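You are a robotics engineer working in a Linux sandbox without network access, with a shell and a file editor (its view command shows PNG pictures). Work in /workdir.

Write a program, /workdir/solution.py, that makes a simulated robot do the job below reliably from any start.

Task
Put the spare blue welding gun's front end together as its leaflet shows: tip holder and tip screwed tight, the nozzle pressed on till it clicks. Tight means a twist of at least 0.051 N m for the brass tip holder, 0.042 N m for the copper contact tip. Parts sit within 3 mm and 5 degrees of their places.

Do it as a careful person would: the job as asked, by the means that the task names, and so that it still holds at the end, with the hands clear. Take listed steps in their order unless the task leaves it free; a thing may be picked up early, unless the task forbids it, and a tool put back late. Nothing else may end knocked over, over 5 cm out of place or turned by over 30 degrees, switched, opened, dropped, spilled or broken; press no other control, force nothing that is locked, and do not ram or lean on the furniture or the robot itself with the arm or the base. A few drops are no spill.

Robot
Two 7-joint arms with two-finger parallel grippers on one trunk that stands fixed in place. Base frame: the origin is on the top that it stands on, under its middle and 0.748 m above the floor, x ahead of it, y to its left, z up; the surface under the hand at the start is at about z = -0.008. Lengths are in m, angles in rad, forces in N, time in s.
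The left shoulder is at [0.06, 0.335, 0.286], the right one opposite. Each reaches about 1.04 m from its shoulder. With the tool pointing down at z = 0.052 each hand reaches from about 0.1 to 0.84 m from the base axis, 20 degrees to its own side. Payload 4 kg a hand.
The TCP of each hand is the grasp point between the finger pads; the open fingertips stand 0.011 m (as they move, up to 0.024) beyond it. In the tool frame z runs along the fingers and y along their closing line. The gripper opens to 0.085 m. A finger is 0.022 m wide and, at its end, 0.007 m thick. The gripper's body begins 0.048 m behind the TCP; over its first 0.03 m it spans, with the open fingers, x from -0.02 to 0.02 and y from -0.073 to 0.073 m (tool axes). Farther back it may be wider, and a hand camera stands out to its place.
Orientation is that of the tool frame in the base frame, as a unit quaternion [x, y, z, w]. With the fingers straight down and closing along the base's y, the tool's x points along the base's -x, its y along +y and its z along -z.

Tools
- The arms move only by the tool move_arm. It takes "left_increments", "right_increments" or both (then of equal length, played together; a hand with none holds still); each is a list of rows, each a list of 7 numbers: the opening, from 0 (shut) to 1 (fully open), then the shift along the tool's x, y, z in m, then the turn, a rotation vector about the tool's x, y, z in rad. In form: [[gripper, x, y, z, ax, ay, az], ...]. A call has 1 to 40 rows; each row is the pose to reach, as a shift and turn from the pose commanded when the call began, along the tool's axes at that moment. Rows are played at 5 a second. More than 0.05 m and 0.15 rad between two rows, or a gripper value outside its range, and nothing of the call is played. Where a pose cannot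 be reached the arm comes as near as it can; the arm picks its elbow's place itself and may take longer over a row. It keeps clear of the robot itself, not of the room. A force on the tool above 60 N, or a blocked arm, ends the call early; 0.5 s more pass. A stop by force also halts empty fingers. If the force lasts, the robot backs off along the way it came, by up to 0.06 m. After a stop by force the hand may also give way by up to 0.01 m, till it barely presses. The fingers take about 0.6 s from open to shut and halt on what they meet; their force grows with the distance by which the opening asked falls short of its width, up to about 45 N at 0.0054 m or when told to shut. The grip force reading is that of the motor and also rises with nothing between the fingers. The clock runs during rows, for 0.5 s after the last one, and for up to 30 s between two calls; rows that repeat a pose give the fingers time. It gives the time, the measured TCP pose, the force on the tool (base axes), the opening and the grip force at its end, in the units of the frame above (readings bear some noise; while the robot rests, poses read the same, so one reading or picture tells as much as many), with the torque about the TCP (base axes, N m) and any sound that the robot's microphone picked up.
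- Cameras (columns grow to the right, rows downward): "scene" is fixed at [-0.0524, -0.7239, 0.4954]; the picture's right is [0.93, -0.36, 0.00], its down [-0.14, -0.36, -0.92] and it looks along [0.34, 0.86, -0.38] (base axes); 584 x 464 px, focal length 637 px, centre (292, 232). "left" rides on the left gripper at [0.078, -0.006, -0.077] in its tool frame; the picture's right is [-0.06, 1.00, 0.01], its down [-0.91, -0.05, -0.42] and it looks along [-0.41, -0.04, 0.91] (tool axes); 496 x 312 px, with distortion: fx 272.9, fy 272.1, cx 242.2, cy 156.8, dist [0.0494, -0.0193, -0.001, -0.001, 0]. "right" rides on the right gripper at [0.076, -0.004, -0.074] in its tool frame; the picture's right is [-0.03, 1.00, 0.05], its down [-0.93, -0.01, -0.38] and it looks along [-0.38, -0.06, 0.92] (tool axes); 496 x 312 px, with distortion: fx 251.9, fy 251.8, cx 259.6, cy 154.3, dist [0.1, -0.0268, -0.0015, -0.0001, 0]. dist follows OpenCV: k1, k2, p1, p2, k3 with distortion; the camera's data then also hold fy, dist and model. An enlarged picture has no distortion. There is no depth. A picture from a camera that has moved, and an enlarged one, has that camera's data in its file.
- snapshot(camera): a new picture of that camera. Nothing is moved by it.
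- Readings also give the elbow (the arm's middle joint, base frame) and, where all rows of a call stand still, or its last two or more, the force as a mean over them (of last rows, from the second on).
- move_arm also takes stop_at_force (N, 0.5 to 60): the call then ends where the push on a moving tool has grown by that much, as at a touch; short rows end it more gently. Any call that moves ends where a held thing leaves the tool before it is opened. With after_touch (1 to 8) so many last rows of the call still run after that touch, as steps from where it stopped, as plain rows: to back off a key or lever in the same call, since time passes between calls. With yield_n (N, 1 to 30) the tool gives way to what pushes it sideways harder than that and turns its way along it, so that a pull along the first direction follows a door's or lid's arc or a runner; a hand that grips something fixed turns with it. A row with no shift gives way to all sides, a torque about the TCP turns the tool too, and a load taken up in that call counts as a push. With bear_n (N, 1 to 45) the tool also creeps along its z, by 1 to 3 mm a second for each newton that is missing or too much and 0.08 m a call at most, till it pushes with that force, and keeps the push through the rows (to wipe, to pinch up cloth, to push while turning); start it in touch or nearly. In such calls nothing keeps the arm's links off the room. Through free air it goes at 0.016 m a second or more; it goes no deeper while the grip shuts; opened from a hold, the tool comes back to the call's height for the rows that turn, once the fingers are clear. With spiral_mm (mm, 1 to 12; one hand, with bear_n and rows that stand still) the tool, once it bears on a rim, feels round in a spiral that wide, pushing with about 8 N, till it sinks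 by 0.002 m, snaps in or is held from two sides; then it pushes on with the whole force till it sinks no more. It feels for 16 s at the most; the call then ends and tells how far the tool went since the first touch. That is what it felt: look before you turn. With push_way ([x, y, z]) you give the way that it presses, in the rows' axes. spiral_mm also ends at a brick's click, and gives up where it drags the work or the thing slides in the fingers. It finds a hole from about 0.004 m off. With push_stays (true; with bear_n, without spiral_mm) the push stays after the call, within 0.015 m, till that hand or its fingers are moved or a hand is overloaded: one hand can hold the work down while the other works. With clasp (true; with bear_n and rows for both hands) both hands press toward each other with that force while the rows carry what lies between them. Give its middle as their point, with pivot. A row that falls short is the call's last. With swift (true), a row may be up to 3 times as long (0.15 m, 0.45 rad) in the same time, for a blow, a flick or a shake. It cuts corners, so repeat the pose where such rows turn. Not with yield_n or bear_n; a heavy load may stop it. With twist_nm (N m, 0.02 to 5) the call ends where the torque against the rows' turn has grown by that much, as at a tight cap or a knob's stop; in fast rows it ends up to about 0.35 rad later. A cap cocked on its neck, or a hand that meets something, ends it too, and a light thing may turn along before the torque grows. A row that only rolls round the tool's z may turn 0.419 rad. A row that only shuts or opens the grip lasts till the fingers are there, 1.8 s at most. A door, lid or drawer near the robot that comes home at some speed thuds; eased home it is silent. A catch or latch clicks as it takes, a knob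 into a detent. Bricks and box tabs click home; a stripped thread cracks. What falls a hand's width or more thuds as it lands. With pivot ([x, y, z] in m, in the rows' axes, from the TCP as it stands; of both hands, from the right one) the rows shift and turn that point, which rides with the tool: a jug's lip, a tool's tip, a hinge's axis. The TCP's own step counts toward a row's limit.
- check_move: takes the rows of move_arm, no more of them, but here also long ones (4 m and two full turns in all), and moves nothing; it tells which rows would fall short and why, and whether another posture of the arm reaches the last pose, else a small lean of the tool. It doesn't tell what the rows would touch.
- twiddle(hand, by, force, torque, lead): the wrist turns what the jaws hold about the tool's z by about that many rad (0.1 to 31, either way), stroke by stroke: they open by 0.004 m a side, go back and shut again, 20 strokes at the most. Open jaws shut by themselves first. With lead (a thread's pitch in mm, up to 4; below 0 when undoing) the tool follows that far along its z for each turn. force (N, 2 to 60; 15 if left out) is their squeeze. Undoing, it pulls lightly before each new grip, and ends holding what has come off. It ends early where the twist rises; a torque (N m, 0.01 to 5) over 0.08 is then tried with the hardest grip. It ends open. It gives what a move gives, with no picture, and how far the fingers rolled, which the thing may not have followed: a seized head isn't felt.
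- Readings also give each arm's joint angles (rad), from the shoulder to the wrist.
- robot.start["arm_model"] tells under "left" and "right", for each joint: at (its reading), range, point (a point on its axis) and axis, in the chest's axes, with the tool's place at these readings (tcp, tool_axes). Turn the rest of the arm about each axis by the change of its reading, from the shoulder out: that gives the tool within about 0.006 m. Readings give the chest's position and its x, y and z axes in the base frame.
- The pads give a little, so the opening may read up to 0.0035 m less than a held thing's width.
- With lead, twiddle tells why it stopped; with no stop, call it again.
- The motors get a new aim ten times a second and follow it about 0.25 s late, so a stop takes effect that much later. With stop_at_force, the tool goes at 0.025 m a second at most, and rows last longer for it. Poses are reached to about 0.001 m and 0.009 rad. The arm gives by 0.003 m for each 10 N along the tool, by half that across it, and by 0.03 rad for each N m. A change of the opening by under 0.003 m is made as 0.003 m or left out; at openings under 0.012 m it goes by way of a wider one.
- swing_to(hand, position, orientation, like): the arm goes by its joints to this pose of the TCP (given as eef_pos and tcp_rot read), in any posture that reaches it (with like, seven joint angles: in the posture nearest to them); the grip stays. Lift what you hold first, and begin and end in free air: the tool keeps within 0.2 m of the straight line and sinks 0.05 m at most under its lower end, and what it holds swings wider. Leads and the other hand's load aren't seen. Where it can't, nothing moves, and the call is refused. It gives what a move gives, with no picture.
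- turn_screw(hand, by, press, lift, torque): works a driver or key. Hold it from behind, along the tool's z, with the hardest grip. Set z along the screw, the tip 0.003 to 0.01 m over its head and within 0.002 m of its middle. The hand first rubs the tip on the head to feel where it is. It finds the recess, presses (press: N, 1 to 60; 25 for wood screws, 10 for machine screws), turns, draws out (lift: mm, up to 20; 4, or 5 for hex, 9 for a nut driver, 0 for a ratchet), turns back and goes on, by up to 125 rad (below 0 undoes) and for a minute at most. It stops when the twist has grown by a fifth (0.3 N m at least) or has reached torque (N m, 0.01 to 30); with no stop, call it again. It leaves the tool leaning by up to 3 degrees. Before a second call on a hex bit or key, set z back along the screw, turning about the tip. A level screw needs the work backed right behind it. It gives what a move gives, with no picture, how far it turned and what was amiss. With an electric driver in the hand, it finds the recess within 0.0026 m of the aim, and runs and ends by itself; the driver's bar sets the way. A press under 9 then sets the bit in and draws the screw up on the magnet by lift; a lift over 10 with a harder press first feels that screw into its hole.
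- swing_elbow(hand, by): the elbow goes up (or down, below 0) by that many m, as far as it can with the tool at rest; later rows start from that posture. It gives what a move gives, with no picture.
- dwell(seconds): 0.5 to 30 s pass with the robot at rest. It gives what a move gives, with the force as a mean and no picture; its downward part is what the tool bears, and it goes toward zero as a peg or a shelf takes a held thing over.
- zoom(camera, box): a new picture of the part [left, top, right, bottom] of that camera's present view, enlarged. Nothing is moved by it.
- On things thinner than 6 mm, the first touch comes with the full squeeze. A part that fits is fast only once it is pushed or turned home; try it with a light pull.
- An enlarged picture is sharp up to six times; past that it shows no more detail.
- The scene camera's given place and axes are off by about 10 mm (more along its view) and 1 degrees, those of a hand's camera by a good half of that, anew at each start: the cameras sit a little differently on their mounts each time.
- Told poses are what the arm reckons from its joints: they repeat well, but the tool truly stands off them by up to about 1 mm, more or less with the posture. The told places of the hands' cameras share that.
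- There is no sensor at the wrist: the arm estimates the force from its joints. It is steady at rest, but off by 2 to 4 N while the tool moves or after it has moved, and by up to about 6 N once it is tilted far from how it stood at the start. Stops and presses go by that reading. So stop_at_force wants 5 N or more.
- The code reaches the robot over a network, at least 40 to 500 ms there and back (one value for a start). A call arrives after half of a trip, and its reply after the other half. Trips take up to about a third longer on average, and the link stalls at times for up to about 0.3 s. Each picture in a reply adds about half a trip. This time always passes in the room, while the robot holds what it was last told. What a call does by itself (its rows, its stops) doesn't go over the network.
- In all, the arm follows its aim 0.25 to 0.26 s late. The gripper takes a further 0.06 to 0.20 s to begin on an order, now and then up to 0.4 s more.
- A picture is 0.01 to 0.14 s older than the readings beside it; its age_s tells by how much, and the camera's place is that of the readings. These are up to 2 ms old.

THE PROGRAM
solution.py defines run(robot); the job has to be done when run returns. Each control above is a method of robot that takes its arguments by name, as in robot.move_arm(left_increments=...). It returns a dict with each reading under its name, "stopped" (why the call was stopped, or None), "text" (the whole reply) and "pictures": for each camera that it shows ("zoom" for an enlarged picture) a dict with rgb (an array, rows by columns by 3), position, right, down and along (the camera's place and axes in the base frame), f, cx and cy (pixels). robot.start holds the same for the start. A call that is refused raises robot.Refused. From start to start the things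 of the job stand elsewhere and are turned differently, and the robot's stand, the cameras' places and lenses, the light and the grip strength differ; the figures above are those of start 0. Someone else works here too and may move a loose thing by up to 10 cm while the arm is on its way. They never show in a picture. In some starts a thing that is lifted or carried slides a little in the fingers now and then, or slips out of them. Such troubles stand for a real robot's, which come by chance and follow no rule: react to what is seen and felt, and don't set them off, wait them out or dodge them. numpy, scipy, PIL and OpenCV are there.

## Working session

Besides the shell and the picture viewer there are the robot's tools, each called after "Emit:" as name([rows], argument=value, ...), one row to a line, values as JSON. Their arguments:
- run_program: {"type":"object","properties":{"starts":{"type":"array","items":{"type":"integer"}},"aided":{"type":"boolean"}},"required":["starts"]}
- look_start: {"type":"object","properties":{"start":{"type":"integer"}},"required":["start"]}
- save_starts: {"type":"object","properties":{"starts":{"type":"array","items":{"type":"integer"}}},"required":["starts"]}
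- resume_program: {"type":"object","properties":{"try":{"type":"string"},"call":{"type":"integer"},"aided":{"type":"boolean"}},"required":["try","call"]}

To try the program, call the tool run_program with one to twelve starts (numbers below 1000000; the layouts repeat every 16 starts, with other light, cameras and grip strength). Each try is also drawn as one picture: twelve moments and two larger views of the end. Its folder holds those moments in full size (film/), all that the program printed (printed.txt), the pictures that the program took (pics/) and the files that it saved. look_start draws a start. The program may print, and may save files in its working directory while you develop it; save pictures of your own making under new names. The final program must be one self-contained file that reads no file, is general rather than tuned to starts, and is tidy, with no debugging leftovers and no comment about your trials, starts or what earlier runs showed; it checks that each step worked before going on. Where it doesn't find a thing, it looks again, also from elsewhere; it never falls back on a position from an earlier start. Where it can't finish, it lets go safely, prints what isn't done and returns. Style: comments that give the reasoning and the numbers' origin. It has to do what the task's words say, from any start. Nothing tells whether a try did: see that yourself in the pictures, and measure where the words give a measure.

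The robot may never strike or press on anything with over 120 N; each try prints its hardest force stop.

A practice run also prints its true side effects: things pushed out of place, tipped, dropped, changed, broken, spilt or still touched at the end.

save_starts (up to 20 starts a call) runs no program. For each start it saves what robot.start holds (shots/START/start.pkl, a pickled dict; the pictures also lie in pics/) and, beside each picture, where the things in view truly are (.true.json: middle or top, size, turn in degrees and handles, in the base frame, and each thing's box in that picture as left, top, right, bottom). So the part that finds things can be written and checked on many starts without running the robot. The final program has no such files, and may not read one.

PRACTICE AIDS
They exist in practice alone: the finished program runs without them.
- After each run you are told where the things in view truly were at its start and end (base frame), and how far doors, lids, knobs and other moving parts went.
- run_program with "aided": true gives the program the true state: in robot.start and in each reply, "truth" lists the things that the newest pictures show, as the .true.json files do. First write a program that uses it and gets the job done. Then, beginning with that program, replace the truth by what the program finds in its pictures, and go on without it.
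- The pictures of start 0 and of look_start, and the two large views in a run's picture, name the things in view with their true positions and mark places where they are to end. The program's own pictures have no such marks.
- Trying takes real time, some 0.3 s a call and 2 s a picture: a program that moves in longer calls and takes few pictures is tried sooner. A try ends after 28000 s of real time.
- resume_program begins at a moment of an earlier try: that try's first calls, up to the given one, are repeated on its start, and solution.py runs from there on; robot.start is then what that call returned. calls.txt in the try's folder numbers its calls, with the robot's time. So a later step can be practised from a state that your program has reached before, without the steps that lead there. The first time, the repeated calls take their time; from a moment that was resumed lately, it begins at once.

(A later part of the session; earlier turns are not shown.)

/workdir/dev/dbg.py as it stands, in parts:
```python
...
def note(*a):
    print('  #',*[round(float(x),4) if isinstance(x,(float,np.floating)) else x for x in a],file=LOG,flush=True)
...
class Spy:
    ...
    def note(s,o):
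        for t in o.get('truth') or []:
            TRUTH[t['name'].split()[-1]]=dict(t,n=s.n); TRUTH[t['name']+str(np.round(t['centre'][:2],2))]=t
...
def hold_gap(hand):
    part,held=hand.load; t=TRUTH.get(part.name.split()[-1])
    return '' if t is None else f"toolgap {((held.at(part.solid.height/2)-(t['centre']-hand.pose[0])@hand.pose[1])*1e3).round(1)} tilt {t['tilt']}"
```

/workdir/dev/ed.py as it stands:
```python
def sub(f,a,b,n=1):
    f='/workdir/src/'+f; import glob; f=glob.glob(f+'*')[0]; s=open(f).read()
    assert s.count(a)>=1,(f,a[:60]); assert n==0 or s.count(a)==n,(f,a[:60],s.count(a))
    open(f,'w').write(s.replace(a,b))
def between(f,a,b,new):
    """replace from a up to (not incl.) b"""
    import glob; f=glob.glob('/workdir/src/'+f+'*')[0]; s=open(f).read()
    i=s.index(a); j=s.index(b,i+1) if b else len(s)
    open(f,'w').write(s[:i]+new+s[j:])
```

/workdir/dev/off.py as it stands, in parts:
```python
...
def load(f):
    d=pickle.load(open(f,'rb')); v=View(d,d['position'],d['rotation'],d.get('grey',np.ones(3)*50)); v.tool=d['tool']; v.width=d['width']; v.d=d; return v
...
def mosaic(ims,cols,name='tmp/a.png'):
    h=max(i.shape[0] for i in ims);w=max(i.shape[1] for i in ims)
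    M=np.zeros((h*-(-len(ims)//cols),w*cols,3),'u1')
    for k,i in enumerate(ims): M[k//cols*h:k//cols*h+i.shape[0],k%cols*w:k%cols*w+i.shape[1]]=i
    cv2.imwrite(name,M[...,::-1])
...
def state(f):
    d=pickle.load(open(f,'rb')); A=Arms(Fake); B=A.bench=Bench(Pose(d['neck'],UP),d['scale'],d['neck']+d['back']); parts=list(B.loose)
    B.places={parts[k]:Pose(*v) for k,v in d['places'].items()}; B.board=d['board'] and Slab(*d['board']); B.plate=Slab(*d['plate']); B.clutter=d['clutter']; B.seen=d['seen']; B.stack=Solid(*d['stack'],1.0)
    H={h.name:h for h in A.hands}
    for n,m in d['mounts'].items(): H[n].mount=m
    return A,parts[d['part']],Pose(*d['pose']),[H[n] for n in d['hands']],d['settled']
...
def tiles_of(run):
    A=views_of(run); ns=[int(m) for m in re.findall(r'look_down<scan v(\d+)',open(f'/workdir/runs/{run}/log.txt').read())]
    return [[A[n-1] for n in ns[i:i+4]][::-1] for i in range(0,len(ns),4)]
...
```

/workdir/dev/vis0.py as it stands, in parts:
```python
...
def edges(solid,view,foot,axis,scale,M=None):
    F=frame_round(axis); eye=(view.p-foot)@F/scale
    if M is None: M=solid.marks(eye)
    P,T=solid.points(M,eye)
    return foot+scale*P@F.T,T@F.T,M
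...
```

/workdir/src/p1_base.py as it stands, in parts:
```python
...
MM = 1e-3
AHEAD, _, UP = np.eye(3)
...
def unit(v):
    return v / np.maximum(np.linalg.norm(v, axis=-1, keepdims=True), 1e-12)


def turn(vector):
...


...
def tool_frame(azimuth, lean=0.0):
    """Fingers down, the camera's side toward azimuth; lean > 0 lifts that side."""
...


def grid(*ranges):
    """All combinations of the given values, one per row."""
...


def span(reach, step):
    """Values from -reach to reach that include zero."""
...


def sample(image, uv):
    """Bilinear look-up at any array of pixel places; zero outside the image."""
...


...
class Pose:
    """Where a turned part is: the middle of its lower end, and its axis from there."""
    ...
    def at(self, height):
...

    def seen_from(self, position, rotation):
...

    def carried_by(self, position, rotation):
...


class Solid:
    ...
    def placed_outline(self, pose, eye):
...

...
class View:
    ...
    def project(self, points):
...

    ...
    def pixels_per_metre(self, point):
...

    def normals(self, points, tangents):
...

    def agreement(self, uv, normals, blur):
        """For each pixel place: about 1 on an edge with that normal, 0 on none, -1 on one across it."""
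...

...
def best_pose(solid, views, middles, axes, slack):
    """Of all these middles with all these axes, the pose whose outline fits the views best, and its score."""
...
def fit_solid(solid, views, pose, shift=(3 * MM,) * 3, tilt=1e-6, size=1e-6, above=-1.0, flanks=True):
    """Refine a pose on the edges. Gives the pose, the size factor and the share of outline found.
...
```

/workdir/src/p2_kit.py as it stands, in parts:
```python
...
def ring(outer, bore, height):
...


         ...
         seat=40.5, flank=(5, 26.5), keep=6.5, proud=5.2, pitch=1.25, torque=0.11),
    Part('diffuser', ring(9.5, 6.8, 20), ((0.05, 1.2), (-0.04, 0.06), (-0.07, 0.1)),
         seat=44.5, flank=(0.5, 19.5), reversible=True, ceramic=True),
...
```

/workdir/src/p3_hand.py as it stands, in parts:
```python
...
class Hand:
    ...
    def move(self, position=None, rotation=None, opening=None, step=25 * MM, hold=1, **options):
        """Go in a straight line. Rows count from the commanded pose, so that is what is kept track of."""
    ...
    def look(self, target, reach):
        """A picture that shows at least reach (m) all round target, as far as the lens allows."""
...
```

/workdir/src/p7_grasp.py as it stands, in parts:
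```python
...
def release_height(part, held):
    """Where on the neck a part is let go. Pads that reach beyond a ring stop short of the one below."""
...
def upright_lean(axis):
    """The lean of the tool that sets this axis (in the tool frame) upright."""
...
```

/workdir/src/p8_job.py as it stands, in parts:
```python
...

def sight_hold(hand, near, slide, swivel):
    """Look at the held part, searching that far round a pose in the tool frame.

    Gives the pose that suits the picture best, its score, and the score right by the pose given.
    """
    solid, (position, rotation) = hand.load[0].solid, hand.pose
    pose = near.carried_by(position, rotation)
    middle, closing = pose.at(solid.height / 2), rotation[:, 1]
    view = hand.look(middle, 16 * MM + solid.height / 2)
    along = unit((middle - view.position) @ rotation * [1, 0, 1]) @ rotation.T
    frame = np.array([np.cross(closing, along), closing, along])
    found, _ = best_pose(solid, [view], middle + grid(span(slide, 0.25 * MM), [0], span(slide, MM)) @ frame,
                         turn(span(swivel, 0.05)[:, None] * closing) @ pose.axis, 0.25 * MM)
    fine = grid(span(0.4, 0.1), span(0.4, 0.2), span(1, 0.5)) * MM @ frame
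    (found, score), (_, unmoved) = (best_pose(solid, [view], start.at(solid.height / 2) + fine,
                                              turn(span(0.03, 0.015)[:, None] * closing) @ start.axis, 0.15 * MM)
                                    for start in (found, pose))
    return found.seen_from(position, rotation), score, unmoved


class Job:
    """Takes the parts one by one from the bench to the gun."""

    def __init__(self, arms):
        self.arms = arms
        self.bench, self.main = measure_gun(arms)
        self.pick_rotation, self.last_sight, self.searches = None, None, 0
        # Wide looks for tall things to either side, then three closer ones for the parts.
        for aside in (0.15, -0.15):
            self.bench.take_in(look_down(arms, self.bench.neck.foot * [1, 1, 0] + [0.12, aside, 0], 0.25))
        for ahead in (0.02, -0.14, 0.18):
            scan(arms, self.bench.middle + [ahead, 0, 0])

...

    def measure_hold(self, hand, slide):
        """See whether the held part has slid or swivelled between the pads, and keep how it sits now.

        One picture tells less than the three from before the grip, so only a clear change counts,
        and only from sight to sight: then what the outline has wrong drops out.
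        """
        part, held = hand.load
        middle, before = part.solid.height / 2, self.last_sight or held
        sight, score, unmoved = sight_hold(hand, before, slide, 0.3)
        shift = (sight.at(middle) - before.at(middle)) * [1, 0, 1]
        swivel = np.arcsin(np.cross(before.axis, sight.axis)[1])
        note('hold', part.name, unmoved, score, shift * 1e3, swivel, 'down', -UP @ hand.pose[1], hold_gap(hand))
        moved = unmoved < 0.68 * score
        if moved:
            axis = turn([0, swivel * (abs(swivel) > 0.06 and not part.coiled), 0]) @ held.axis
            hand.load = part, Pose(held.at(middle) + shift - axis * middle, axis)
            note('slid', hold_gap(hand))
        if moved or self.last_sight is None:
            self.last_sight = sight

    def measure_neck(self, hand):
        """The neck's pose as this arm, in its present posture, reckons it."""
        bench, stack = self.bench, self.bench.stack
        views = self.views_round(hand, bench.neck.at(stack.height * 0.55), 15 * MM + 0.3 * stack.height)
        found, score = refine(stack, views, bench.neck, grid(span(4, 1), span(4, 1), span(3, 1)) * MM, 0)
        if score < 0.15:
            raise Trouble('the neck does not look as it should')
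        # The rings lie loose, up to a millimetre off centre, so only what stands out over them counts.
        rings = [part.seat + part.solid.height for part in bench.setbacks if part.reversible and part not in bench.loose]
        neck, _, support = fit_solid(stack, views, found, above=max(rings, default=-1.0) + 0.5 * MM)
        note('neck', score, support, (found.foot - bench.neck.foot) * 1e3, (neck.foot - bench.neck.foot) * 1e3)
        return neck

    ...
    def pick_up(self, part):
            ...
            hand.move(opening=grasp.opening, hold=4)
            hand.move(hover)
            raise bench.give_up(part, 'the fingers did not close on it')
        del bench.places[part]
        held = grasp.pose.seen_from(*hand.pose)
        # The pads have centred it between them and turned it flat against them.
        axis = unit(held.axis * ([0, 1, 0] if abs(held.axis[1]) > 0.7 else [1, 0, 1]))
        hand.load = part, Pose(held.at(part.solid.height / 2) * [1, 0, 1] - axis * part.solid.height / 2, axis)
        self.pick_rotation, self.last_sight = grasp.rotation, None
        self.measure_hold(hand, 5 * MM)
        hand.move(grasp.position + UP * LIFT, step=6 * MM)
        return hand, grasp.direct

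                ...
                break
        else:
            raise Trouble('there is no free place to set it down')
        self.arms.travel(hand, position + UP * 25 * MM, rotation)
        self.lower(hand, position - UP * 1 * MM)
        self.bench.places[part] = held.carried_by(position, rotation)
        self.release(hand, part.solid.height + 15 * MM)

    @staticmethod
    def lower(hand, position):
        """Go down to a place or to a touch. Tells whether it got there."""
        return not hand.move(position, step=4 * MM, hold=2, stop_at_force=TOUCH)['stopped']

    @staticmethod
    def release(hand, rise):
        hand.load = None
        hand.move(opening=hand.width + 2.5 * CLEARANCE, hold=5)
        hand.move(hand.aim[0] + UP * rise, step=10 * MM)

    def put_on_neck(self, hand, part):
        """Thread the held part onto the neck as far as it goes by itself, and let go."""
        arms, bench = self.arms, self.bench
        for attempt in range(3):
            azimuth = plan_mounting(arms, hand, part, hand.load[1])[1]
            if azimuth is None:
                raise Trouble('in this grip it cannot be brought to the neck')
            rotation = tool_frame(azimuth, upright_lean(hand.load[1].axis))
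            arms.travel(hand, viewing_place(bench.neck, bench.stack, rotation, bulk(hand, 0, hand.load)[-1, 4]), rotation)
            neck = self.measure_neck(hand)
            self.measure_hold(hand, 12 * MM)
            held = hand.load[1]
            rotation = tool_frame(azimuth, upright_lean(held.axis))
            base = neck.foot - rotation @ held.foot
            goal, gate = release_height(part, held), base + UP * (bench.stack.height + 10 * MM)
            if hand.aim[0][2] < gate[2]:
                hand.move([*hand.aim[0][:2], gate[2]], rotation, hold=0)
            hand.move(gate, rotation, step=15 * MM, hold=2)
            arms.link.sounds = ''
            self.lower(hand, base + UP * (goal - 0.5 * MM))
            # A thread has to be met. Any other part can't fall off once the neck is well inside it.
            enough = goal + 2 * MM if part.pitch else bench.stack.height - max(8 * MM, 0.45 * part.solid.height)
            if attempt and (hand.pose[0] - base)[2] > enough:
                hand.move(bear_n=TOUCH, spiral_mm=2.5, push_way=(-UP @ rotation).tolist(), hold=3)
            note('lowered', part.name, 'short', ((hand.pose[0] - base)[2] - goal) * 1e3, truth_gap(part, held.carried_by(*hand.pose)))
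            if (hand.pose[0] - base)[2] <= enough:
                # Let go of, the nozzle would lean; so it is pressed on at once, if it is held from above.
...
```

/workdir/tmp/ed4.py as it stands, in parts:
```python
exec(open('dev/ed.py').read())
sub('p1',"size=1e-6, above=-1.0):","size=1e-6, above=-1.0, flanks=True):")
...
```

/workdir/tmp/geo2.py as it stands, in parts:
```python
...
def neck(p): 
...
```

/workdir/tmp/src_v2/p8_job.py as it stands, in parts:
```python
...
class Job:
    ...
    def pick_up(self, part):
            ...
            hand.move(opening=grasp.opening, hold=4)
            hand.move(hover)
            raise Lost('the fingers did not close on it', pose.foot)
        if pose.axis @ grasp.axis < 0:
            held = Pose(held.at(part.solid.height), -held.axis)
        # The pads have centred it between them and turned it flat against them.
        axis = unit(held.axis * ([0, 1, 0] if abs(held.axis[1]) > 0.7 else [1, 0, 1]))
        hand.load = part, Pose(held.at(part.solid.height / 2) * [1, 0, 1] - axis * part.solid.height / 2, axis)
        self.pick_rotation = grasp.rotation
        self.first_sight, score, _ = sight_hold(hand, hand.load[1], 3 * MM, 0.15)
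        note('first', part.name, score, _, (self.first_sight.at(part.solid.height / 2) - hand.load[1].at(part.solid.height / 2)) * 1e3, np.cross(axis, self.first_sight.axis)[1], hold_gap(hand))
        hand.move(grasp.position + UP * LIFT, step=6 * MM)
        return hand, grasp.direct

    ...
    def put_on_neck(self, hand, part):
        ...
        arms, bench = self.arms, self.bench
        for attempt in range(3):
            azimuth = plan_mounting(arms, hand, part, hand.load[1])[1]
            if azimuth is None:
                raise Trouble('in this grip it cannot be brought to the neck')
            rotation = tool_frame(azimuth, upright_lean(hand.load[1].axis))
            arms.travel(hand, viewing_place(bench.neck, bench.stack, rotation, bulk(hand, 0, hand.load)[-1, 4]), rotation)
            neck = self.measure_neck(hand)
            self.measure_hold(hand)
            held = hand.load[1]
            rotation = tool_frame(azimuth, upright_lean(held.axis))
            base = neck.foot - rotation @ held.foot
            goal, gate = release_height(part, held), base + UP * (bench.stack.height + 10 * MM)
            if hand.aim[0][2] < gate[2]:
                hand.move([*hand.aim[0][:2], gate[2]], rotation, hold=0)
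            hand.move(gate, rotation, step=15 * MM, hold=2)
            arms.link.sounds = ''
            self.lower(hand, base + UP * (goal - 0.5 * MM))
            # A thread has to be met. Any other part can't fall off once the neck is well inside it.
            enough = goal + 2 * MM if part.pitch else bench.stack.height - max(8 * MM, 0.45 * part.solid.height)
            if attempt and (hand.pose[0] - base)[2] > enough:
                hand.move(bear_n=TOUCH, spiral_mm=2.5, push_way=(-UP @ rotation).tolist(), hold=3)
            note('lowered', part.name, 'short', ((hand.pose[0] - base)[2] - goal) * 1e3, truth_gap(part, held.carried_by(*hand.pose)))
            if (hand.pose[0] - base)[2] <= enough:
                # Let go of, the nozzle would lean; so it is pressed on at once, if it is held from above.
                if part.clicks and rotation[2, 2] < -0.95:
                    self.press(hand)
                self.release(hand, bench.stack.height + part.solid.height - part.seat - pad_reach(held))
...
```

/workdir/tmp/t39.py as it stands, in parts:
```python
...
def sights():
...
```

```bash
cd /workdir && cat tmp/t41.py; echo -------; cat tmp/t42.py; echo -------; cat dev/off.py; ls runs | tail -30
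```

```text
__name__='x'; exec(open('tmp/t39.py').read())
rng=np.random.default_rng(0); R={}
def rimscore(s,v,q):
    P,T=s.placed_outline(q,v.position); k=np.abs(T@q.axis)<.5; P,T=P[k],T[k]
    return v.agreement(v.project(P),v.normals(P,T),.15*MM*v.pixels_per_metre(q.foot)).mean()
for run,n,P,v,p,k in sights():
    s=P.solid; pos,rot=v.tool; closing=rot[:,1]
    if P.name not in('tip holder','nozzle'): continue
    if len(R.get(P.name,[]))>(25 if P.pitch else 9): continue
    true=p.at(s.height/2); middle=true+rot@(rng.uniform(-4,4,3)*[1,0,1])*MM; middle-=closing*((middle-pos)@closing); axis=turn(closing*rng.uniform(-.1,.1))@UP
    along=unit((middle-v.position)@rot*[1,0,1])@rot.T; frame=np.array([np.cross(closing,along),closing,along])
    e=lambda q:np.array([(q.at(s.height/2)-true)@along*1e3,(q.at(s.height/2)-true)@frame[0]*1e3,np.cross(UP,q.axis)@closing*100,100*rimscore(s,v,q)]).round(1)
    t=time.time(); C=[]
    for sw in span(.2,.05):
        f,sc=best_pose(s,[v],middle+grid(span(8*MM,.25*MM),span(.3*MM,.3*MM),span(8*MM,2*MM))@frame,[turn(sw*closing)@axis],.25*MM); C.append((sc,f))
    C.sort(key=lambda c:-c[0])
    if C[0][0]<.15: continue
    F=[fit_solid(s,[v],f,shift=(10*MM,)*3,tilt=.05,flanks=False)[0] for sc,f in C[:4]]; b=max(F,key=lambda q:rimscore(s,v,q))
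    R.setdefault(P.name,[]).append(e(b)); print(P.name,run[2:],n,e(F[0]),e(b),round(time.time()-t,1))
-------
__name__='x'; exec(open('tmp/t39.py').read())
D=[x for x in sights() if x[2].name=='spring'][::2]
def rimscore(s,v,q):
    P,T=s.placed_outline(q,v.position); k=np.abs(T@q.axis)<.5; P,T=P[k],T[k]
    return v.agreement(v.project(P),v.normals(P,T),.15*MM*v.pixels_per_metre(q.foot)).mean()
for name,S in [('old',Solid([(8.7,0),(8.7,13)],[(6.8,0),(6.8,13)])),('a',Solid([(8.5,0),(8.5,12.4)],[(7,0),(7,12.4)])),('b',Solid([(8.5,0),(8.5,12)],[(6.8,0),(6.8,12)])),('c',Solid([(8.5,0),(8.5,13.6)],[(6.8,0),(6.8,13.6)])),('d',Solid([(8.5,0),(8.5,11.4)],[(6.9,0),(6.9,11.4)]))]:
  out=[]
  for run,n,P,v,p,k in D:
    s=S.scaled(k); pos,rot=v.tool; closing=rot[:,1]; true=p.at(P.solid.height/2); middle=true-closing*((true-pos)@closing)
    along=unit((middle-v.position)@rot*[1,0,1])@rot.T; frame=np.array([np.cross(closing,along),closing,along])
    f,sc=best_pose(s,[v],middle+grid(span(6*MM,.25*MM),span(.3*MM,.3*MM),span(8*MM,2*MM))@frame,[UP],.25*MM)
    q=fit_solid(s,[v],f,shift=(10*MM,)*3,flanks=False)[0]
    out.append([(q.at(s.height/2)-true)@along*1e3,(q.at(s.height/2)-true)@frame[0]*1e3,100*rimscore(s,v,q),100*sc,v.width/k*500])
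  print(name,len(out),np.median(out,0).round(1),np.std(out,0).round(1))
-------
import glob,pickle,time,sys
for f in sorted(glob.glob('/workdir/src/p*.py')): exec(compile(open(f).read(),f,'exec'))
np.set_printoptions(suppress=True,linewidth=170,precision=4)
VERB=[False]
def note(*a):
    if VERB[0]: print('  #',*[round(float(x),4) if isinstance(x,(float,np.floating)) else x for x in a])
def load(f):
    d=pickle.load(open(f,'rb')); v=View(d,d['position'],d['rotation'],d.get('grey',np.ones(3)*50)); v.tool=d['tool']; v.width=d['width']; v.d=d; return v
def overlay(view,P=None,sc=2,gamma=0.7,col=(0,255,255),im=None):
    if im is None: im=cv2.resize((255*(view.rgb/255.)**gamma).astype('u1'),None,fx=sc,fy=sc,interpolation=cv2.INTER_CUBIC)
    if P is not None:
        for (u,v),c in zip((view.project(P)+.5)*sc,np.broadcast_to(col,(len(P),3))):
            if 0<=u<im.shape[1] and 0<=v<im.shape[0]: im[int(v),int(u)]=c
    return im
def mosaic(ims,cols,name='tmp/a.png'):
    h=max(i.shape[0] for i in ims);w=max(i.shape[1] for i in ims)
    M=np.zeros((h*-(-len(ims)//cols),w*cols,3),'u1')
    for k,i in enumerate(ims): M[k//cols*h:k//cols*h+i.shape[0],k%cols*w:k%cols*w+i.shape[1]]=i
    cv2.imwrite(name,M[...,::-1])
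def views_of(run):
    A=[load(f) for f in sorted(glob.glob(f'/workdir/runs/{run}/v*.pkl'))]
    if run.startswith('019'):
        import os
        cache=f'/workdir/runs/{run}/mounts.pkl'
        if not os.path.exists(cache):
            M={}
            for h in('left','right'):
                C=[v for v in A if v.d['who']=='calibrate' and v.d['hand']==h]; M[h]=fit_mount({v:v.width for v in C},C[0].d['told'])[0]
            pickle.dump(M,open(cache,'wb'))
        M=pickle.load(open(cache,'rb'))
        for v in A:
            e,a=v.d['mount']; Rt=v.d['rotation']@a.T; pt=v.d['position']-Rt@e; e,a=v.d['mount']=M[v.d['hand']]; v.position,v.rotation=pt+Rt@e,Rt@a
    return A
KS={0:.988,1:1.022,2:.99,3:1.06,4:.986,5:1.012,6:.982,7:1.048,8:.971,9:.972,10:.928,11:1.037,12:1.075,13:1.075,14:.98,15:1.045}
LV={0:-8,1:-7.4,2:0,3:-7.4,4:-2.2,5:-8.6,6:-8,7:-5.4,8:-3,9:-4.4,10:-5,11:-9.3,12:0,13:-3,14:-5.3,15:-1}
def truth_gap(*a): return ''
class Fake:
    start=pickle.load(open('/workdir/shots/0/start.pkl','rb')); Refused=Exception
def state(f):
    d=pickle.load(open(f,'rb')); A=Arms(Fake); B=A.bench=Bench(Pose(d['neck'],UP),d['scale'],d['neck']+d['back']); parts=list(B.loose)
    B.places={parts[k]:Pose(*v) for k,v in d['places'].items()}; B.board=d['board'] and Slab(*d['board']); B.plate=Slab(*d['plate']); B.clutter=d['clutter']; B.seen=d['seen']; B.stack=Solid(*d['stack'],1.0)
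    H={h.name:h for h in A.hands}
    for n,m in d['mounts'].items(): H[n].mount=m
    return A,parts[d['part']],Pose(*d['pose']),[H[n] for n in d['hands']],d['settled']
def scale_of(run): return pickle.load(open(f'/workdir/runs/{run}/g01.pkl','rb'))['scale']
import re
def tiles_of(run):
    A=views_of(run); ns=[int(m) for m in re.findall(r'look_down<scan v(\d+)',open(f'/workdir/runs/{run}/log.txt').read())]
    return [[A[n-1] for n in ns[i:i+4]][::-1] for i in range(0,len(ns),4)]
def confirms(run):
    n=None
    for l in open(f'/workdir/runs/{run}/log.txt'):
        m=re.search(r'confirm<scan v(\d+)',l)
        if m: n=int(m.group(1))
        if '# confirm' in l:
            name=re.search(r'confirm ([a-z ]+) ',l).group(1); a=[np.array(x.split(),float) for x in re.findall(r'\[([^\]]*)\]',l)]
            nums=[float(x) for x in l.split(name)[1].split('[')[0].split()]
            yield name,n,nums,a[0],unit(a[1]),(np.linalg.norm(a[2]) if len(a)>2 else -1)
def hold_gap(*a): return ''
020_start54
020_start55
021_start50
022_start48
022_start50
023_start50
024_start49
024_start54
024_start56
024_start57
024_start58
024_start60
024_start62
024_start63
025_start48
025_start49
025_start51
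025_start52
025_start53
025_start59
026_start48
026_start52
026_start53
026_start54
026_start55
026_start56
026_start58
026_start60
026_start61
026_start63
```

```bash
cd /workdir && cat tmp/t39.py; echo ----; cat tmp/t30.py; echo ----; cat tmp/t31.py; echo ----; cat tmp/t37.py; echo; echo ----; cat tmp/t38.py; cat dev/vm.py
```

```text
exec(open('dev/off.py').read())
import os
def sights():
  for run in sorted(os.listdir('runs')):
    if run[:3] not in('023','024','025','026') or not os.path.exists(f'runs/{run}/g01.pkl'): continue
    k=scale_of(run); parts={p.name:p.scaled(k) for p in KIT}; n=None
    for l in open(f'runs/{run}/log.txt'):
        m=re.search(r'zoom . (sight_hold|measure_hold).* v(\d+)',l)
        if m: n=int(m.group(2)); continue
        m=re.match(r'  # (hold|first) ([a-z ]+) ',l)
        if m and n:
            v=load(f'runs/{run}/v{n:03d}.pkl'); P=parts[m.group(2)]; t=v.d['truth'].get(P.name.split()[-1])
            if t and t['tilt'] in(0,1,180): yield run,n,P,v,Pose(np.array(t['centre'])-UP*P.solid.height/2,UP),k
            n=None
def circle_fit(v,c,r):
    # level circle of radius r: free 3D position
    def outline_of(x,view):
        o=heading(np.arange(80)*np.pi/40); P=c+x+o*r
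        return P,np.cross(UP,o),lambda d:P+d
    x,s=fit_edges(outline_of,[v],[20*MM]*3,np.array([.3,.25,.2,.2,.15,.15])*MM); return c+x,s
if __name__=='__main__':
  R={}
  for run,n,P,v,p,k in sights():
    if P.name in('spring',): continue
    s=P.solid; top=p.at(s.height); ray=unit(top-v.position); F=frame_round(ray)
    q,sc=best_pose(s,[v],p.at(s.height/2)+grid(span(2,.15),span(2,.15),[0])*MM@F.T,[UP],.15*MM)
    if sc<.15: continue
    out=[]
    for r,h in [s.outer[-1]]+([s.bore[-1]] if len(s.bore) else []):
        c,sup=circle_fit(v,q.at(h),r); out+=[(c-q.at(h))@ray*1e3,sup]
    f=fit_solid(s,[v],q,shift=(20*MM,)*3)[0]; out.append((f.foot-q.foot)@ray*1e3)
    R.setdefault(P.name,[]).append((run[2]+'_'+run[-2:],out))
  for name,l in R.items():
    a=np.array([x[1] for x in l]); print(name,len(a),'mean',np.median(a,0).round(1),'std',a.std(0).round(1))
    if name in('contact tip','tip holder'): print('   ',' '.join(f"{x[0]}:"+'/'.join('%.1f'%y for y in x[1][::2]) for x in l))
----
exec(open('dev/off.py').read())
def closemap(A,part,pose,hand,S=2200):
    B=A.bench; im=np.full((520,520,3),255,'u1'); c0=pose.at(part.solid.height/2)
    px=lambda p:(int(260-(p[1]-c0[1])*S),int(260-(p[0]-c0[0])*S))
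    sp=A.space(hand,without=part); o=np.argsort(sp.points[:,2])
    for p,r in zip(sp.points[o],sp.radii[o]):
        c=cv2.applyColorMap(np.uint8([[np.clip((p[2]-B.level)/.15,0,1)**.5*255]]),cv2.COLORMAP_JET)[0,0,::-1].tolist()
        cv2.circle(im,px(p),max(int(r*S),1),c,1 if r>.005 else -1)
    for p in B.strays(): cv2.circle(im,px(p),4,(0,0,0),1)
    for p in skin(part.solid,pose): cv2.circle(im,px(p),1,(255,0,255),-1)
    return im
if __name__=='__main__':
  ims=[]
  for f in sys.argv[1:]:
    A,part,pose,H,_=state(f); ims.append(closemap(A,part,pose,H[0])); cv2.putText(ims[-1],f[5:]+part.name,(3,12),0,.45,(0,0,0),1)
  mosaic(ims,3)
----
exec(open('dev/off.py').read())
def rooms(sp,boxes,p,R): return np.array([sp.room(boxes[k:k+1],p,R) for k in range(len(boxes))])
def why(f,leans=(0,8,-8,18,-18,28,-28,38,-38,-44,48,58,66)):
    A,part,pose,H,_=state(f); solid=part.solid; out=[]
    for hand in H:
      sp=A.space(hand,without=part)
      for az,lean in product(azimuth_of(pose.axis)+np.arange(24)*np.pi/12,np.radians(leans)):
        R=tool_frame(az,lean); axis=pose.axis@R; be=abs(axis[1])>.96
        if abs(axis[1])>.3 and not be: continue
        g=holds(part,axis,be,1.5*MM)
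        if not g: continue
        op=2*solid.radius*np.hypot(axis[0],axis[2])+solid.height*abs(axis[1])+4*MM; w=solid.height if be else 2*solid.radius_at(np.mean(part.flank))
        bx=hand.boxes(op,w); best=(-999,)
        for c,h in g[::3]:
            p=pose.foot-R@h.foot; r=sp.room(bx,p,R)
            if r>best[0]: best=(r,p,c)
        G=Grasp(hand,best[1],R,pose,w,op,True)
        st=strain(hand,sp,[best[1],G.hover(part)],R)
        out.append((best[0],hand.name,be,round(np.degrees(az))%360,round(np.degrees(lean)),round(st,2),round(best[2],2),rooms(sp,bx,best[1],R).round(1).clip(-1,2),'lift',round(sp.room(bx,best[1]+UP*LIFT,R),2)))
    out.sort(key=lambda o:-o[0]); print(f)
    for o in out[:5]+[o for o in out if o[5]<9][:5]: print(round(o[0],2),*o[1:])
for f in sys.argv[1:]: why(f)
----
exec(open('dev/off.py').read())
VERB[0]=True
for f in sys.argv[1:]:
    A,part,pose,H,s=state(f); t=time.time(); g=plan_grasp(A,part,pose,H,s); print(f,g is not None,round(time.time()-t,1))

----
exec(open('dev/off.py').read())
ims=[]
for a in sys.argv[1:]:
    r,n=a.split(':'); v=load(glob.glob(f'runs/{r}/v{int(n):03d}.pkl')[0]); im=overlay(v,sc=1.3)[:,120:520].copy(); cv2.putText(im,a,(2,12),0,.45,(255,255,0)); ims.append(im)
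mosaic(ims,4)
# vm.py dir cols scale n n n : montage of saved views
import sys,pickle,cv2,numpy as np,glob
d,cols,sc=sys.argv[1],int(sys.argv[2]),float(sys.argv[3]); ns=[]
if not d.startswith('runs'): d=sorted(glob.glob('/workdir/runs/'+(d if '_' in d else '*_start'+d)))[-1]
for a in sys.argv[4:]:
    ns+=list(range(int(a.split('-')[0]),int(a.split('-')[-1])+1))
ims=[]
for n in ns:
    try: v=pickle.load(open(f'{d}/v{n:03d}.pkl','rb'))
    except FileNotFoundError: continue
    im=cv2.resize((255*(v['rgb']/255.)**0.7).astype('u1'),None,fx=sc,fy=sc,interpolation=cv2.INTER_CUBIC if sc>1 else cv2.INTER_AREA)
    cv2.putText(im,f"{n} {v['hand'][0]} {v['who']}",(3,12),0,0.4,(255,255,0),1); ims.append(im)
h,w=ims[0].shape[:2]; M=np.zeros((h*-(-len(ims)//cols),w*cols,3),'u1')
for k,i in enumerate(ims): M[k//cols*h:k//cols*h+i.shape[0],k%cols*w:k%cols*w+i.shape[1]]=i[:h,:w]
cv2.imwrite('/workdir/tmp/a.png',M[...,::-1])
```

```bash
cd /workdir && cp -r src tmp/src_v3 && cat > tmp/e1.py <<'EOF'
exec(open('dev/ed.py').read())
between('p8','def sight_hold','class Job','''def rim_score(solid, view, pose):
    """How well a solid's rims lie on edges. Its flanks are left out: they don't show a slide along them."""
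    points, tangents = solid.placed_outline(pose, view.position)
    points, tangents = (a[np.abs(tangents @ pose.axis) < 0.5] for a in (points, tangents))
    blur = 0.15 * MM * view.pixels_per_metre(pose.foot)
    return view.agreement(view.project(points), view.normals(points, tangents), blur).mean()


def sight_hold(part, view, pose, closing):
    """The pose of a held part in one view, or None. Between the pads it can only slide, or swivel round closing."""
    solid, middle = part.solid, pose.at(part.solid.height / 2)
    across = unit(np.cross(closing, middle - view.position))
    middles = middle + grid(span(10, 0.25), span(0.3, 0.3), span(10, 2)) * MM @ [across, closing, np.cross(across, closing)]
    # A swivel looks much like a slide along the ray, so the likeliest few are each fitted before they are compared.
    seeds = sorted((best_pose(solid, [view], middles, [turn(swivel * closing) @ pose.axis], 0.25 * MM)
                    for swivel in span(0 if part.coiled else 0.25, 0.05)), key=lambda seed: -seed[1])
    if seeds[0][1] < 0.15:
        return None
    fits = [fit_solid(solid, [view], seed, (10 * MM,) * 3, 1e-6 if part.coiled else 0.05, flanks=False)[0]
            for seed in [pose] + [seed for seed, _ in seeds[:4]]]
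    return max(fits, key=lambda fit: rim_score(solid, view, fit) * (1.15 if fit is fits[0] else 1))


''')
between('p8','    def measure_hold','    def measure_neck','''    @staticmethod
    def measure_hold(hand):
        """Look how the held part sits between the pads. Tells whether it has slid or swivelled."""
        (part, held), (position, rotation) = hand.load, hand.pose
        middle, pose = part.solid.height / 2, held.carried_by(position, rotation)
        sight = sight_hold(part, hand.look(pose.at(middle), 16 * MM + middle), pose, rotation[:, 1])
        if sight is None:
            note('hold', part.name, 'unseen', hold_gap(hand))
            return False
        sight = sight.seen_from(position, rotation)
        shift, swivel = (sight.at(middle) - held.at(middle)) * [1, 0, 1], np.arcsin(np.cross(held.axis, sight.axis)[1])
        # One picture is good to 0.7 mm and 0.01 rad, the spring's to 1.6 mm: less than the three from before the grip.
        moved = np.linalg.norm(shift) > (4 if part.coiled else 2) * MM or abs(swivel) > 0.05
        trust = 1 if moved else 0.1 if part.coiled else 0.3
        note('hold', part.name, shift * 1e3, swivel, hold_gap(hand))
        axis = turn([0, trust * swivel, 0]) @ held.axis
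        hand.load = part, Pose(held.at(middle) + trust * shift - axis * middle, axis)
        if moved: note('slid', hold_gap(hand))
        return moved

''')
sub('p8',"self.pick_rotation, self.last_sight, self.searches = None, None, 0","self.pick_rotation, self.searches = None, 0")
sub('p8',"""        self.pick_rotation, self.last_sight = grasp.rotation, None
        self.measure_hold(hand, 5 * MM)
""","""        self.pick_rotation = grasp.rotation
""")
sub('p8',"""            self.measure_hold(hand, 12 * MM)
            held = hand.load[1]
            rotation = tool_frame(azimuth, upright_lean(held.axis))
            base = neck.foot - rotation @ held.foot
            goal, gate = release_height(part, held), base + UP * (bench.stack.height + 10 * MM)
            if hand.aim[0][2] < gate[2]:
                hand.move([*hand.aim[0][:2], gate[2]], rotation, hold=0)
            hand.move(gate, rotation, step=15 * MM, hold=2)
""","""            self.measure_hold(hand)
            for _ in range(3):
                held = hand.load[1]
                rotation = tool_frame(azimuth, upright_lean(held.axis))
                base = neck.foot - rotation @ held.foot
                goal, gate = release_height(part, held), base + UP * (bench.stack.height + 10 * MM)
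                if hand.aim[0][2] < gate[2]:
                    hand.move([*hand.aim[0][:2], gate[2]], rotation, hold=0)
                hand.move(gate, rotation, step=15 * MM, hold=2)
                if not self.measure_hold(hand):
                    break
""")
sub('p2',"ring(9.5, 6.8, 20)","ring(9.65, 6.95, 20)")
EOF
python3 tmp/e1.py && cat > tmp/t43.py <<'EOF'
__name__='x'; exec(open('tmp/t39.py').read())
rng=np.random.default_rng(0); R={}
D=list(sights()); print(len(D))
for run,n,P,v,p,k in D[int(sys.argv[1])::4]:
    s=P.solid; pos,rot=v.tool; closing=rot[:,1]
    true=p.at(s.height/2); out=[]
    for amp in (0.5,5):
        middle=true+rot@(rng.uniform(-amp,amp,3)*[1,0,1])*MM; middle-=closing*((middle-pos)@closing); axis=turn(closing*rng.uniform(-.02,.02)*amp*(not P.coiled))@UP
        t=time.time(); q=sight_hold(P,v,Pose(middle-axis*s.height/2,axis),closing)
        out.append(None if q is None else np.r_[((q.at(s.height/2)-true)@rot*1e3)[[0,2]],np.cross(UP,q.axis)@closing*100].round(1))
    R.setdefault(P.name,[]).append((run[2:],n,out,round(time.time()-t,1)))
pickle.dump(R,open(f'tmp/h{sys.argv[1]}.pkl','wb'))
EOF
python3 tmp/t43.py 0 & python3 tmp/t43.py 1; wait; python3 - <<'EOF'
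import pickle,numpy as np
np.set_printoptions(suppress=True,precision=1)
R={}
for i in(0,1):
    for k,l in pickle.load(open(f'/workdir/tmp/h{i}.pkl','rb')).items(): R.setdefault(k,[]).extend(l)
for k,l in R.items():
    for j in(0,1):
        a=np.array([x[2][j] for x in l if x[2][j] is not None]); print(k,j,len(l),len(a),np.median(a,0),a.std(0),'t',l[0][3],[(x[0],x[1],x[2][j]) for x in l if x[2][j] is not None and (np.hypot(*x[2][j][:2])>2.2 or abs(x[2][j][2])>4.5)])
EOF
```

```text
203
203
heat shield 0 20 20 [ 0.3 -0.2 -0.1] [0.3 0.3 0.3] t 0.2 []
heat shield 1 20 20 [ 0.3 -0.2 -0.1] [0.3 0.4 0.3] t 0.2 []
diffuser 0 13 13 [ 0.7 -1.1  0. ] [0.3 0.6 0.8] t 0.2 []
diffuser 1 13 13 [ 0.7 -1.1  0. ] [0.3 0.6 1.4] t 0.2 []
insulator 0 19 19 [ 0.2 -0.6  0. ] [0.6 0.5 0.3] t 0.2 []
insulator 1 19 19 [ 0.2 -0.6  0. ] [0.6 0.5 0.4] t 0.2 []
spring 0 14 14 [-1.3  1.4  0. ] [1.  1.5 0. ] t 0.0 [('6_start52', 83, array([-2.6,  3.9, -0. ])), ('6_start61', 81, array([-2.7,  2.6,  0. ])), ('5_start51', 67, array([-1.8,  2.2, -0. ])), ('5_start52', 73, array([-2. ,  3.8, -0. ])), ('6_start54', 74, array([-2.9,  3.7,  0. ])), ('6_start61', 85, array([-1.5,  2.7, -0. ]))]
spring 1 14 14 [-1.2  2.2  0. ] [1.7 1.7 0. ] t 0.0 [('4_start56', 69, array([1.2, 2.8, 0. ])), ('6_start52', 83, array([-2.8,  4.1, -0. ])), ('6_start61', 81, array([-2.4,  2.2, -0. ])), ('5_start51', 67, array([-1.9,  2.3, -0. ])), ('6_start48', 77, array([ 2.2,  3.3, -0. ])), ('6_start54', 74, array([-3.1,  3.9,  0. ])), ('6_start61', 85, array([-3.7,  5.3,  0. ])), ('6_start63', 78, array([-2.4,  3.6,  0. ]))]
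nozzle 0 13 13 [ 0.5 -0.7 -0.3] [0.4 0.6 0.4] t 0.2 []
nozzle 1 13 13 [ 0.4 -0.3 -0.3] [1.5 1.8 2.1] t 0.2 [('5_start59', 436, array([-4.9,  5.6,  7.6]))]
tip holder 0 12 11 [ 0.3 -0.3 -1. ] [0.6 0.7 0.8] t 0.2 []
tip holder 1 12 11 [ 0.2 -0.7 -0.8] [0.4 0.6 0.7] t 0.2 []
contact tip 0 11 11 [ 0.1 -0.6 -0.6] [0.6 0.8 1. ] t 0.1 []
contact tip 1 11 11 [ 0.  -0.3 -0.9] [1.5 2.2 1.9] t 0.1 [('4_start58', 98, array([-4.6,  6.5,  4.5]))]
```

```bash
cd /workdir && cat > tmp/e2.py <<'EOF'
exec(open('dev/ed.py').read())
between('p8',"        # One picture is good to 0.7 mm","        if moved: note(","""        # One picture is good to 0.4 mm across its ray, 0.7 mm along it (the blurred spring: 2.5 mm) and 0.013 rad.
        ray = unit((held.at(middle) - hand.mount[0]) * [1, 0, 1])
        errors = np.cross(ray, shift)[1] / (0.4 * MM), ray @ shift / ((2.5 if part.coiled else 0.7) * MM), swivel / 0.013
        moved = np.abs(errors).max() > 3.5
        # If it hasn't moved, the three pictures from before the grip count for more.
        trust = 1 if moved else 0 if part.coiled else 0.25
        note('hold', part.name, shift * 1e3, swivel, hold_gap(hand))
        axis = turn([0, trust * swivel, 0]) @ held.axis
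        hand.load = part, Pose(held.at(middle) + trust * shift - axis * middle, axis)
""")
sub('p2',"ring(9.65, 6.95, 20)","ring(9.7, 7, 20)")
EOF
python3 tmp/e2.py; python3 dev/vm.py runs/026_start52 3 1.0 1-3 >/dev/null; grep -n "measure_part" runs/026_start52/log.txt | grep zoom | head -40; grep -n "# measure" runs/026_start52/log.txt | cut -c1-150
```

```text
122:110 zoom r views_round<measure_part v44
124:112 zoom r views_round<measure_part v45
126:114 zoom r views_round<measure_part v46
151:132 zoom r views_round<measure_part v54
153:134 zoom r views_round<measure_part v55
155:136 zoom r views_round<measure_part v56
197:167 zoom r views_round<measure_part v65
199:169 zoom r views_round<measure_part v66
201:171 zoom r views_round<measure_part v67
243:202 zoom r views_round<measure_part v76
245:204 zoom r views_round<measure_part v77
247:206 zoom r views_round<measure_part v78
289:237 zoom r views_round<measure_part v87
291:239 zoom r views_round<measure_part v88
293:241 zoom r views_round<measure_part v89
322:261 zoom r views_round<measure_part v96
324:263 zoom r views_round<measure_part v97
326:265 zoom r views_round<measure_part v98
342:277 zoom l views_round<measure_part v99
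358:289 zoom r views_round<measure_part v100
360:291 zoom r views_round<measure_part v101
362:293 zoom r views_round<measure_part v102
524:433 zoom l views_round<measure_part v161
526:435 zoom l views_round<measure_part v162
528:437 zoom l views_round<measure_part v163
556:456 zoom l views_round<measure_part v165
558:458 zoom l views_round<measure_part v166
560:460 zoom l views_round<measure_part v167
127:  # measure heat shield 0.0243 [1.4 1.8 2.1] [-0.1995  0.0493  0.9787] gap [-53.7  29.8   2.1] tilt 0
156:  # measure heat shield 0.5905 [1.4 0.6 0.9] [0. 0. 1.] gap [-0.1  0.1 -0.3] tilt 0
202:  # measure insulator 0.7794 [1.  0.4 0.6] [0. 0. 1.] gap [-1.   0.9  0.1] tilt 0
248:  # measure spring 0.4693 [-1.4 -1.  -3. ] [0. 0. 1.] gap [-0.   1.1  0.3] tilt 0
294:  # measure tip holder 0.6092 [-1.6 -1.  -0.6] [ 0.9819 -0.1378 -0.13  ] gap [-0.3  0.2  0.3] tilt 97
327:  # measure tip holder 0.6112 [ 0.6  0.  -0.3] [ 0.9844 -0.1187 -0.13  ] gap [-0.3  0.2  0.6] tilt 97
343:  # measure tip holder 0.5576 [ 0.4  1.  -2.4] [ 0.9834 -0.1268 -0.13  ] gap [ 0.3  1.3 -1.9] tilt 97
363:  # measure tip holder 0.6373 [-0.6 -1.   2.4] [ 0.9829 -0.1302 -0.13  ] gap [-0.2  0.4  0.1] tilt 97
529:  # measure tip holder 0.5596 [2.  0.4 0.3] [ 0.9819 -0.1378 -0.13  ] gap [0.8 0.4 0.6] tilt 97
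561:  # measure tip holder 0.5919 [-0.4 -0.6 -1.2] [ 0.1005  0.9864 -0.13  ] gap [0.6 0.4 0.7] tilt 97
```

```bash
cd /workdir && cat > tmp/t44.py <<'EOF'
exec(open('dev/off.py').read())
ims=[]
for run in sys.argv[1:]:
    A,part,pose,H,_=state(f'runs/{run}/g01.pkl'); B=A.bench; b=B.board
    T=tiles_of(run)[:3]; v=min((t[0] for t in T),key=lambda v:np.linalg.norm(v.project(b.top)-v.size/2))
    F=turn(UP*b.azimuth); s=span(.085,.0004); P=(b.top+grid(s,s,[0])@F.T).reshape(len(s),len(s),3)
    im=(255*(sample(v.rgb,v.project(P))/255.)**.8).astype('u1').copy()
    for i,j in product((-1,0,1),repeat=2): cv2.circle(im,(int(212+j*50*B.scale/.4),int(212+i*50*B.scale/.4)),1,(0,255,255),-1)
    cv2.putText(im,run,(2,12),0,.45,(255,255,0)); ims.append(im)
mosaic(ims,4)
EOF
python3 tmp/t44.py 026_start48 026_start52 026_start53 026_start54 026_start55 026_start56 026_start58 025_start59
```

```text
(no output)
```

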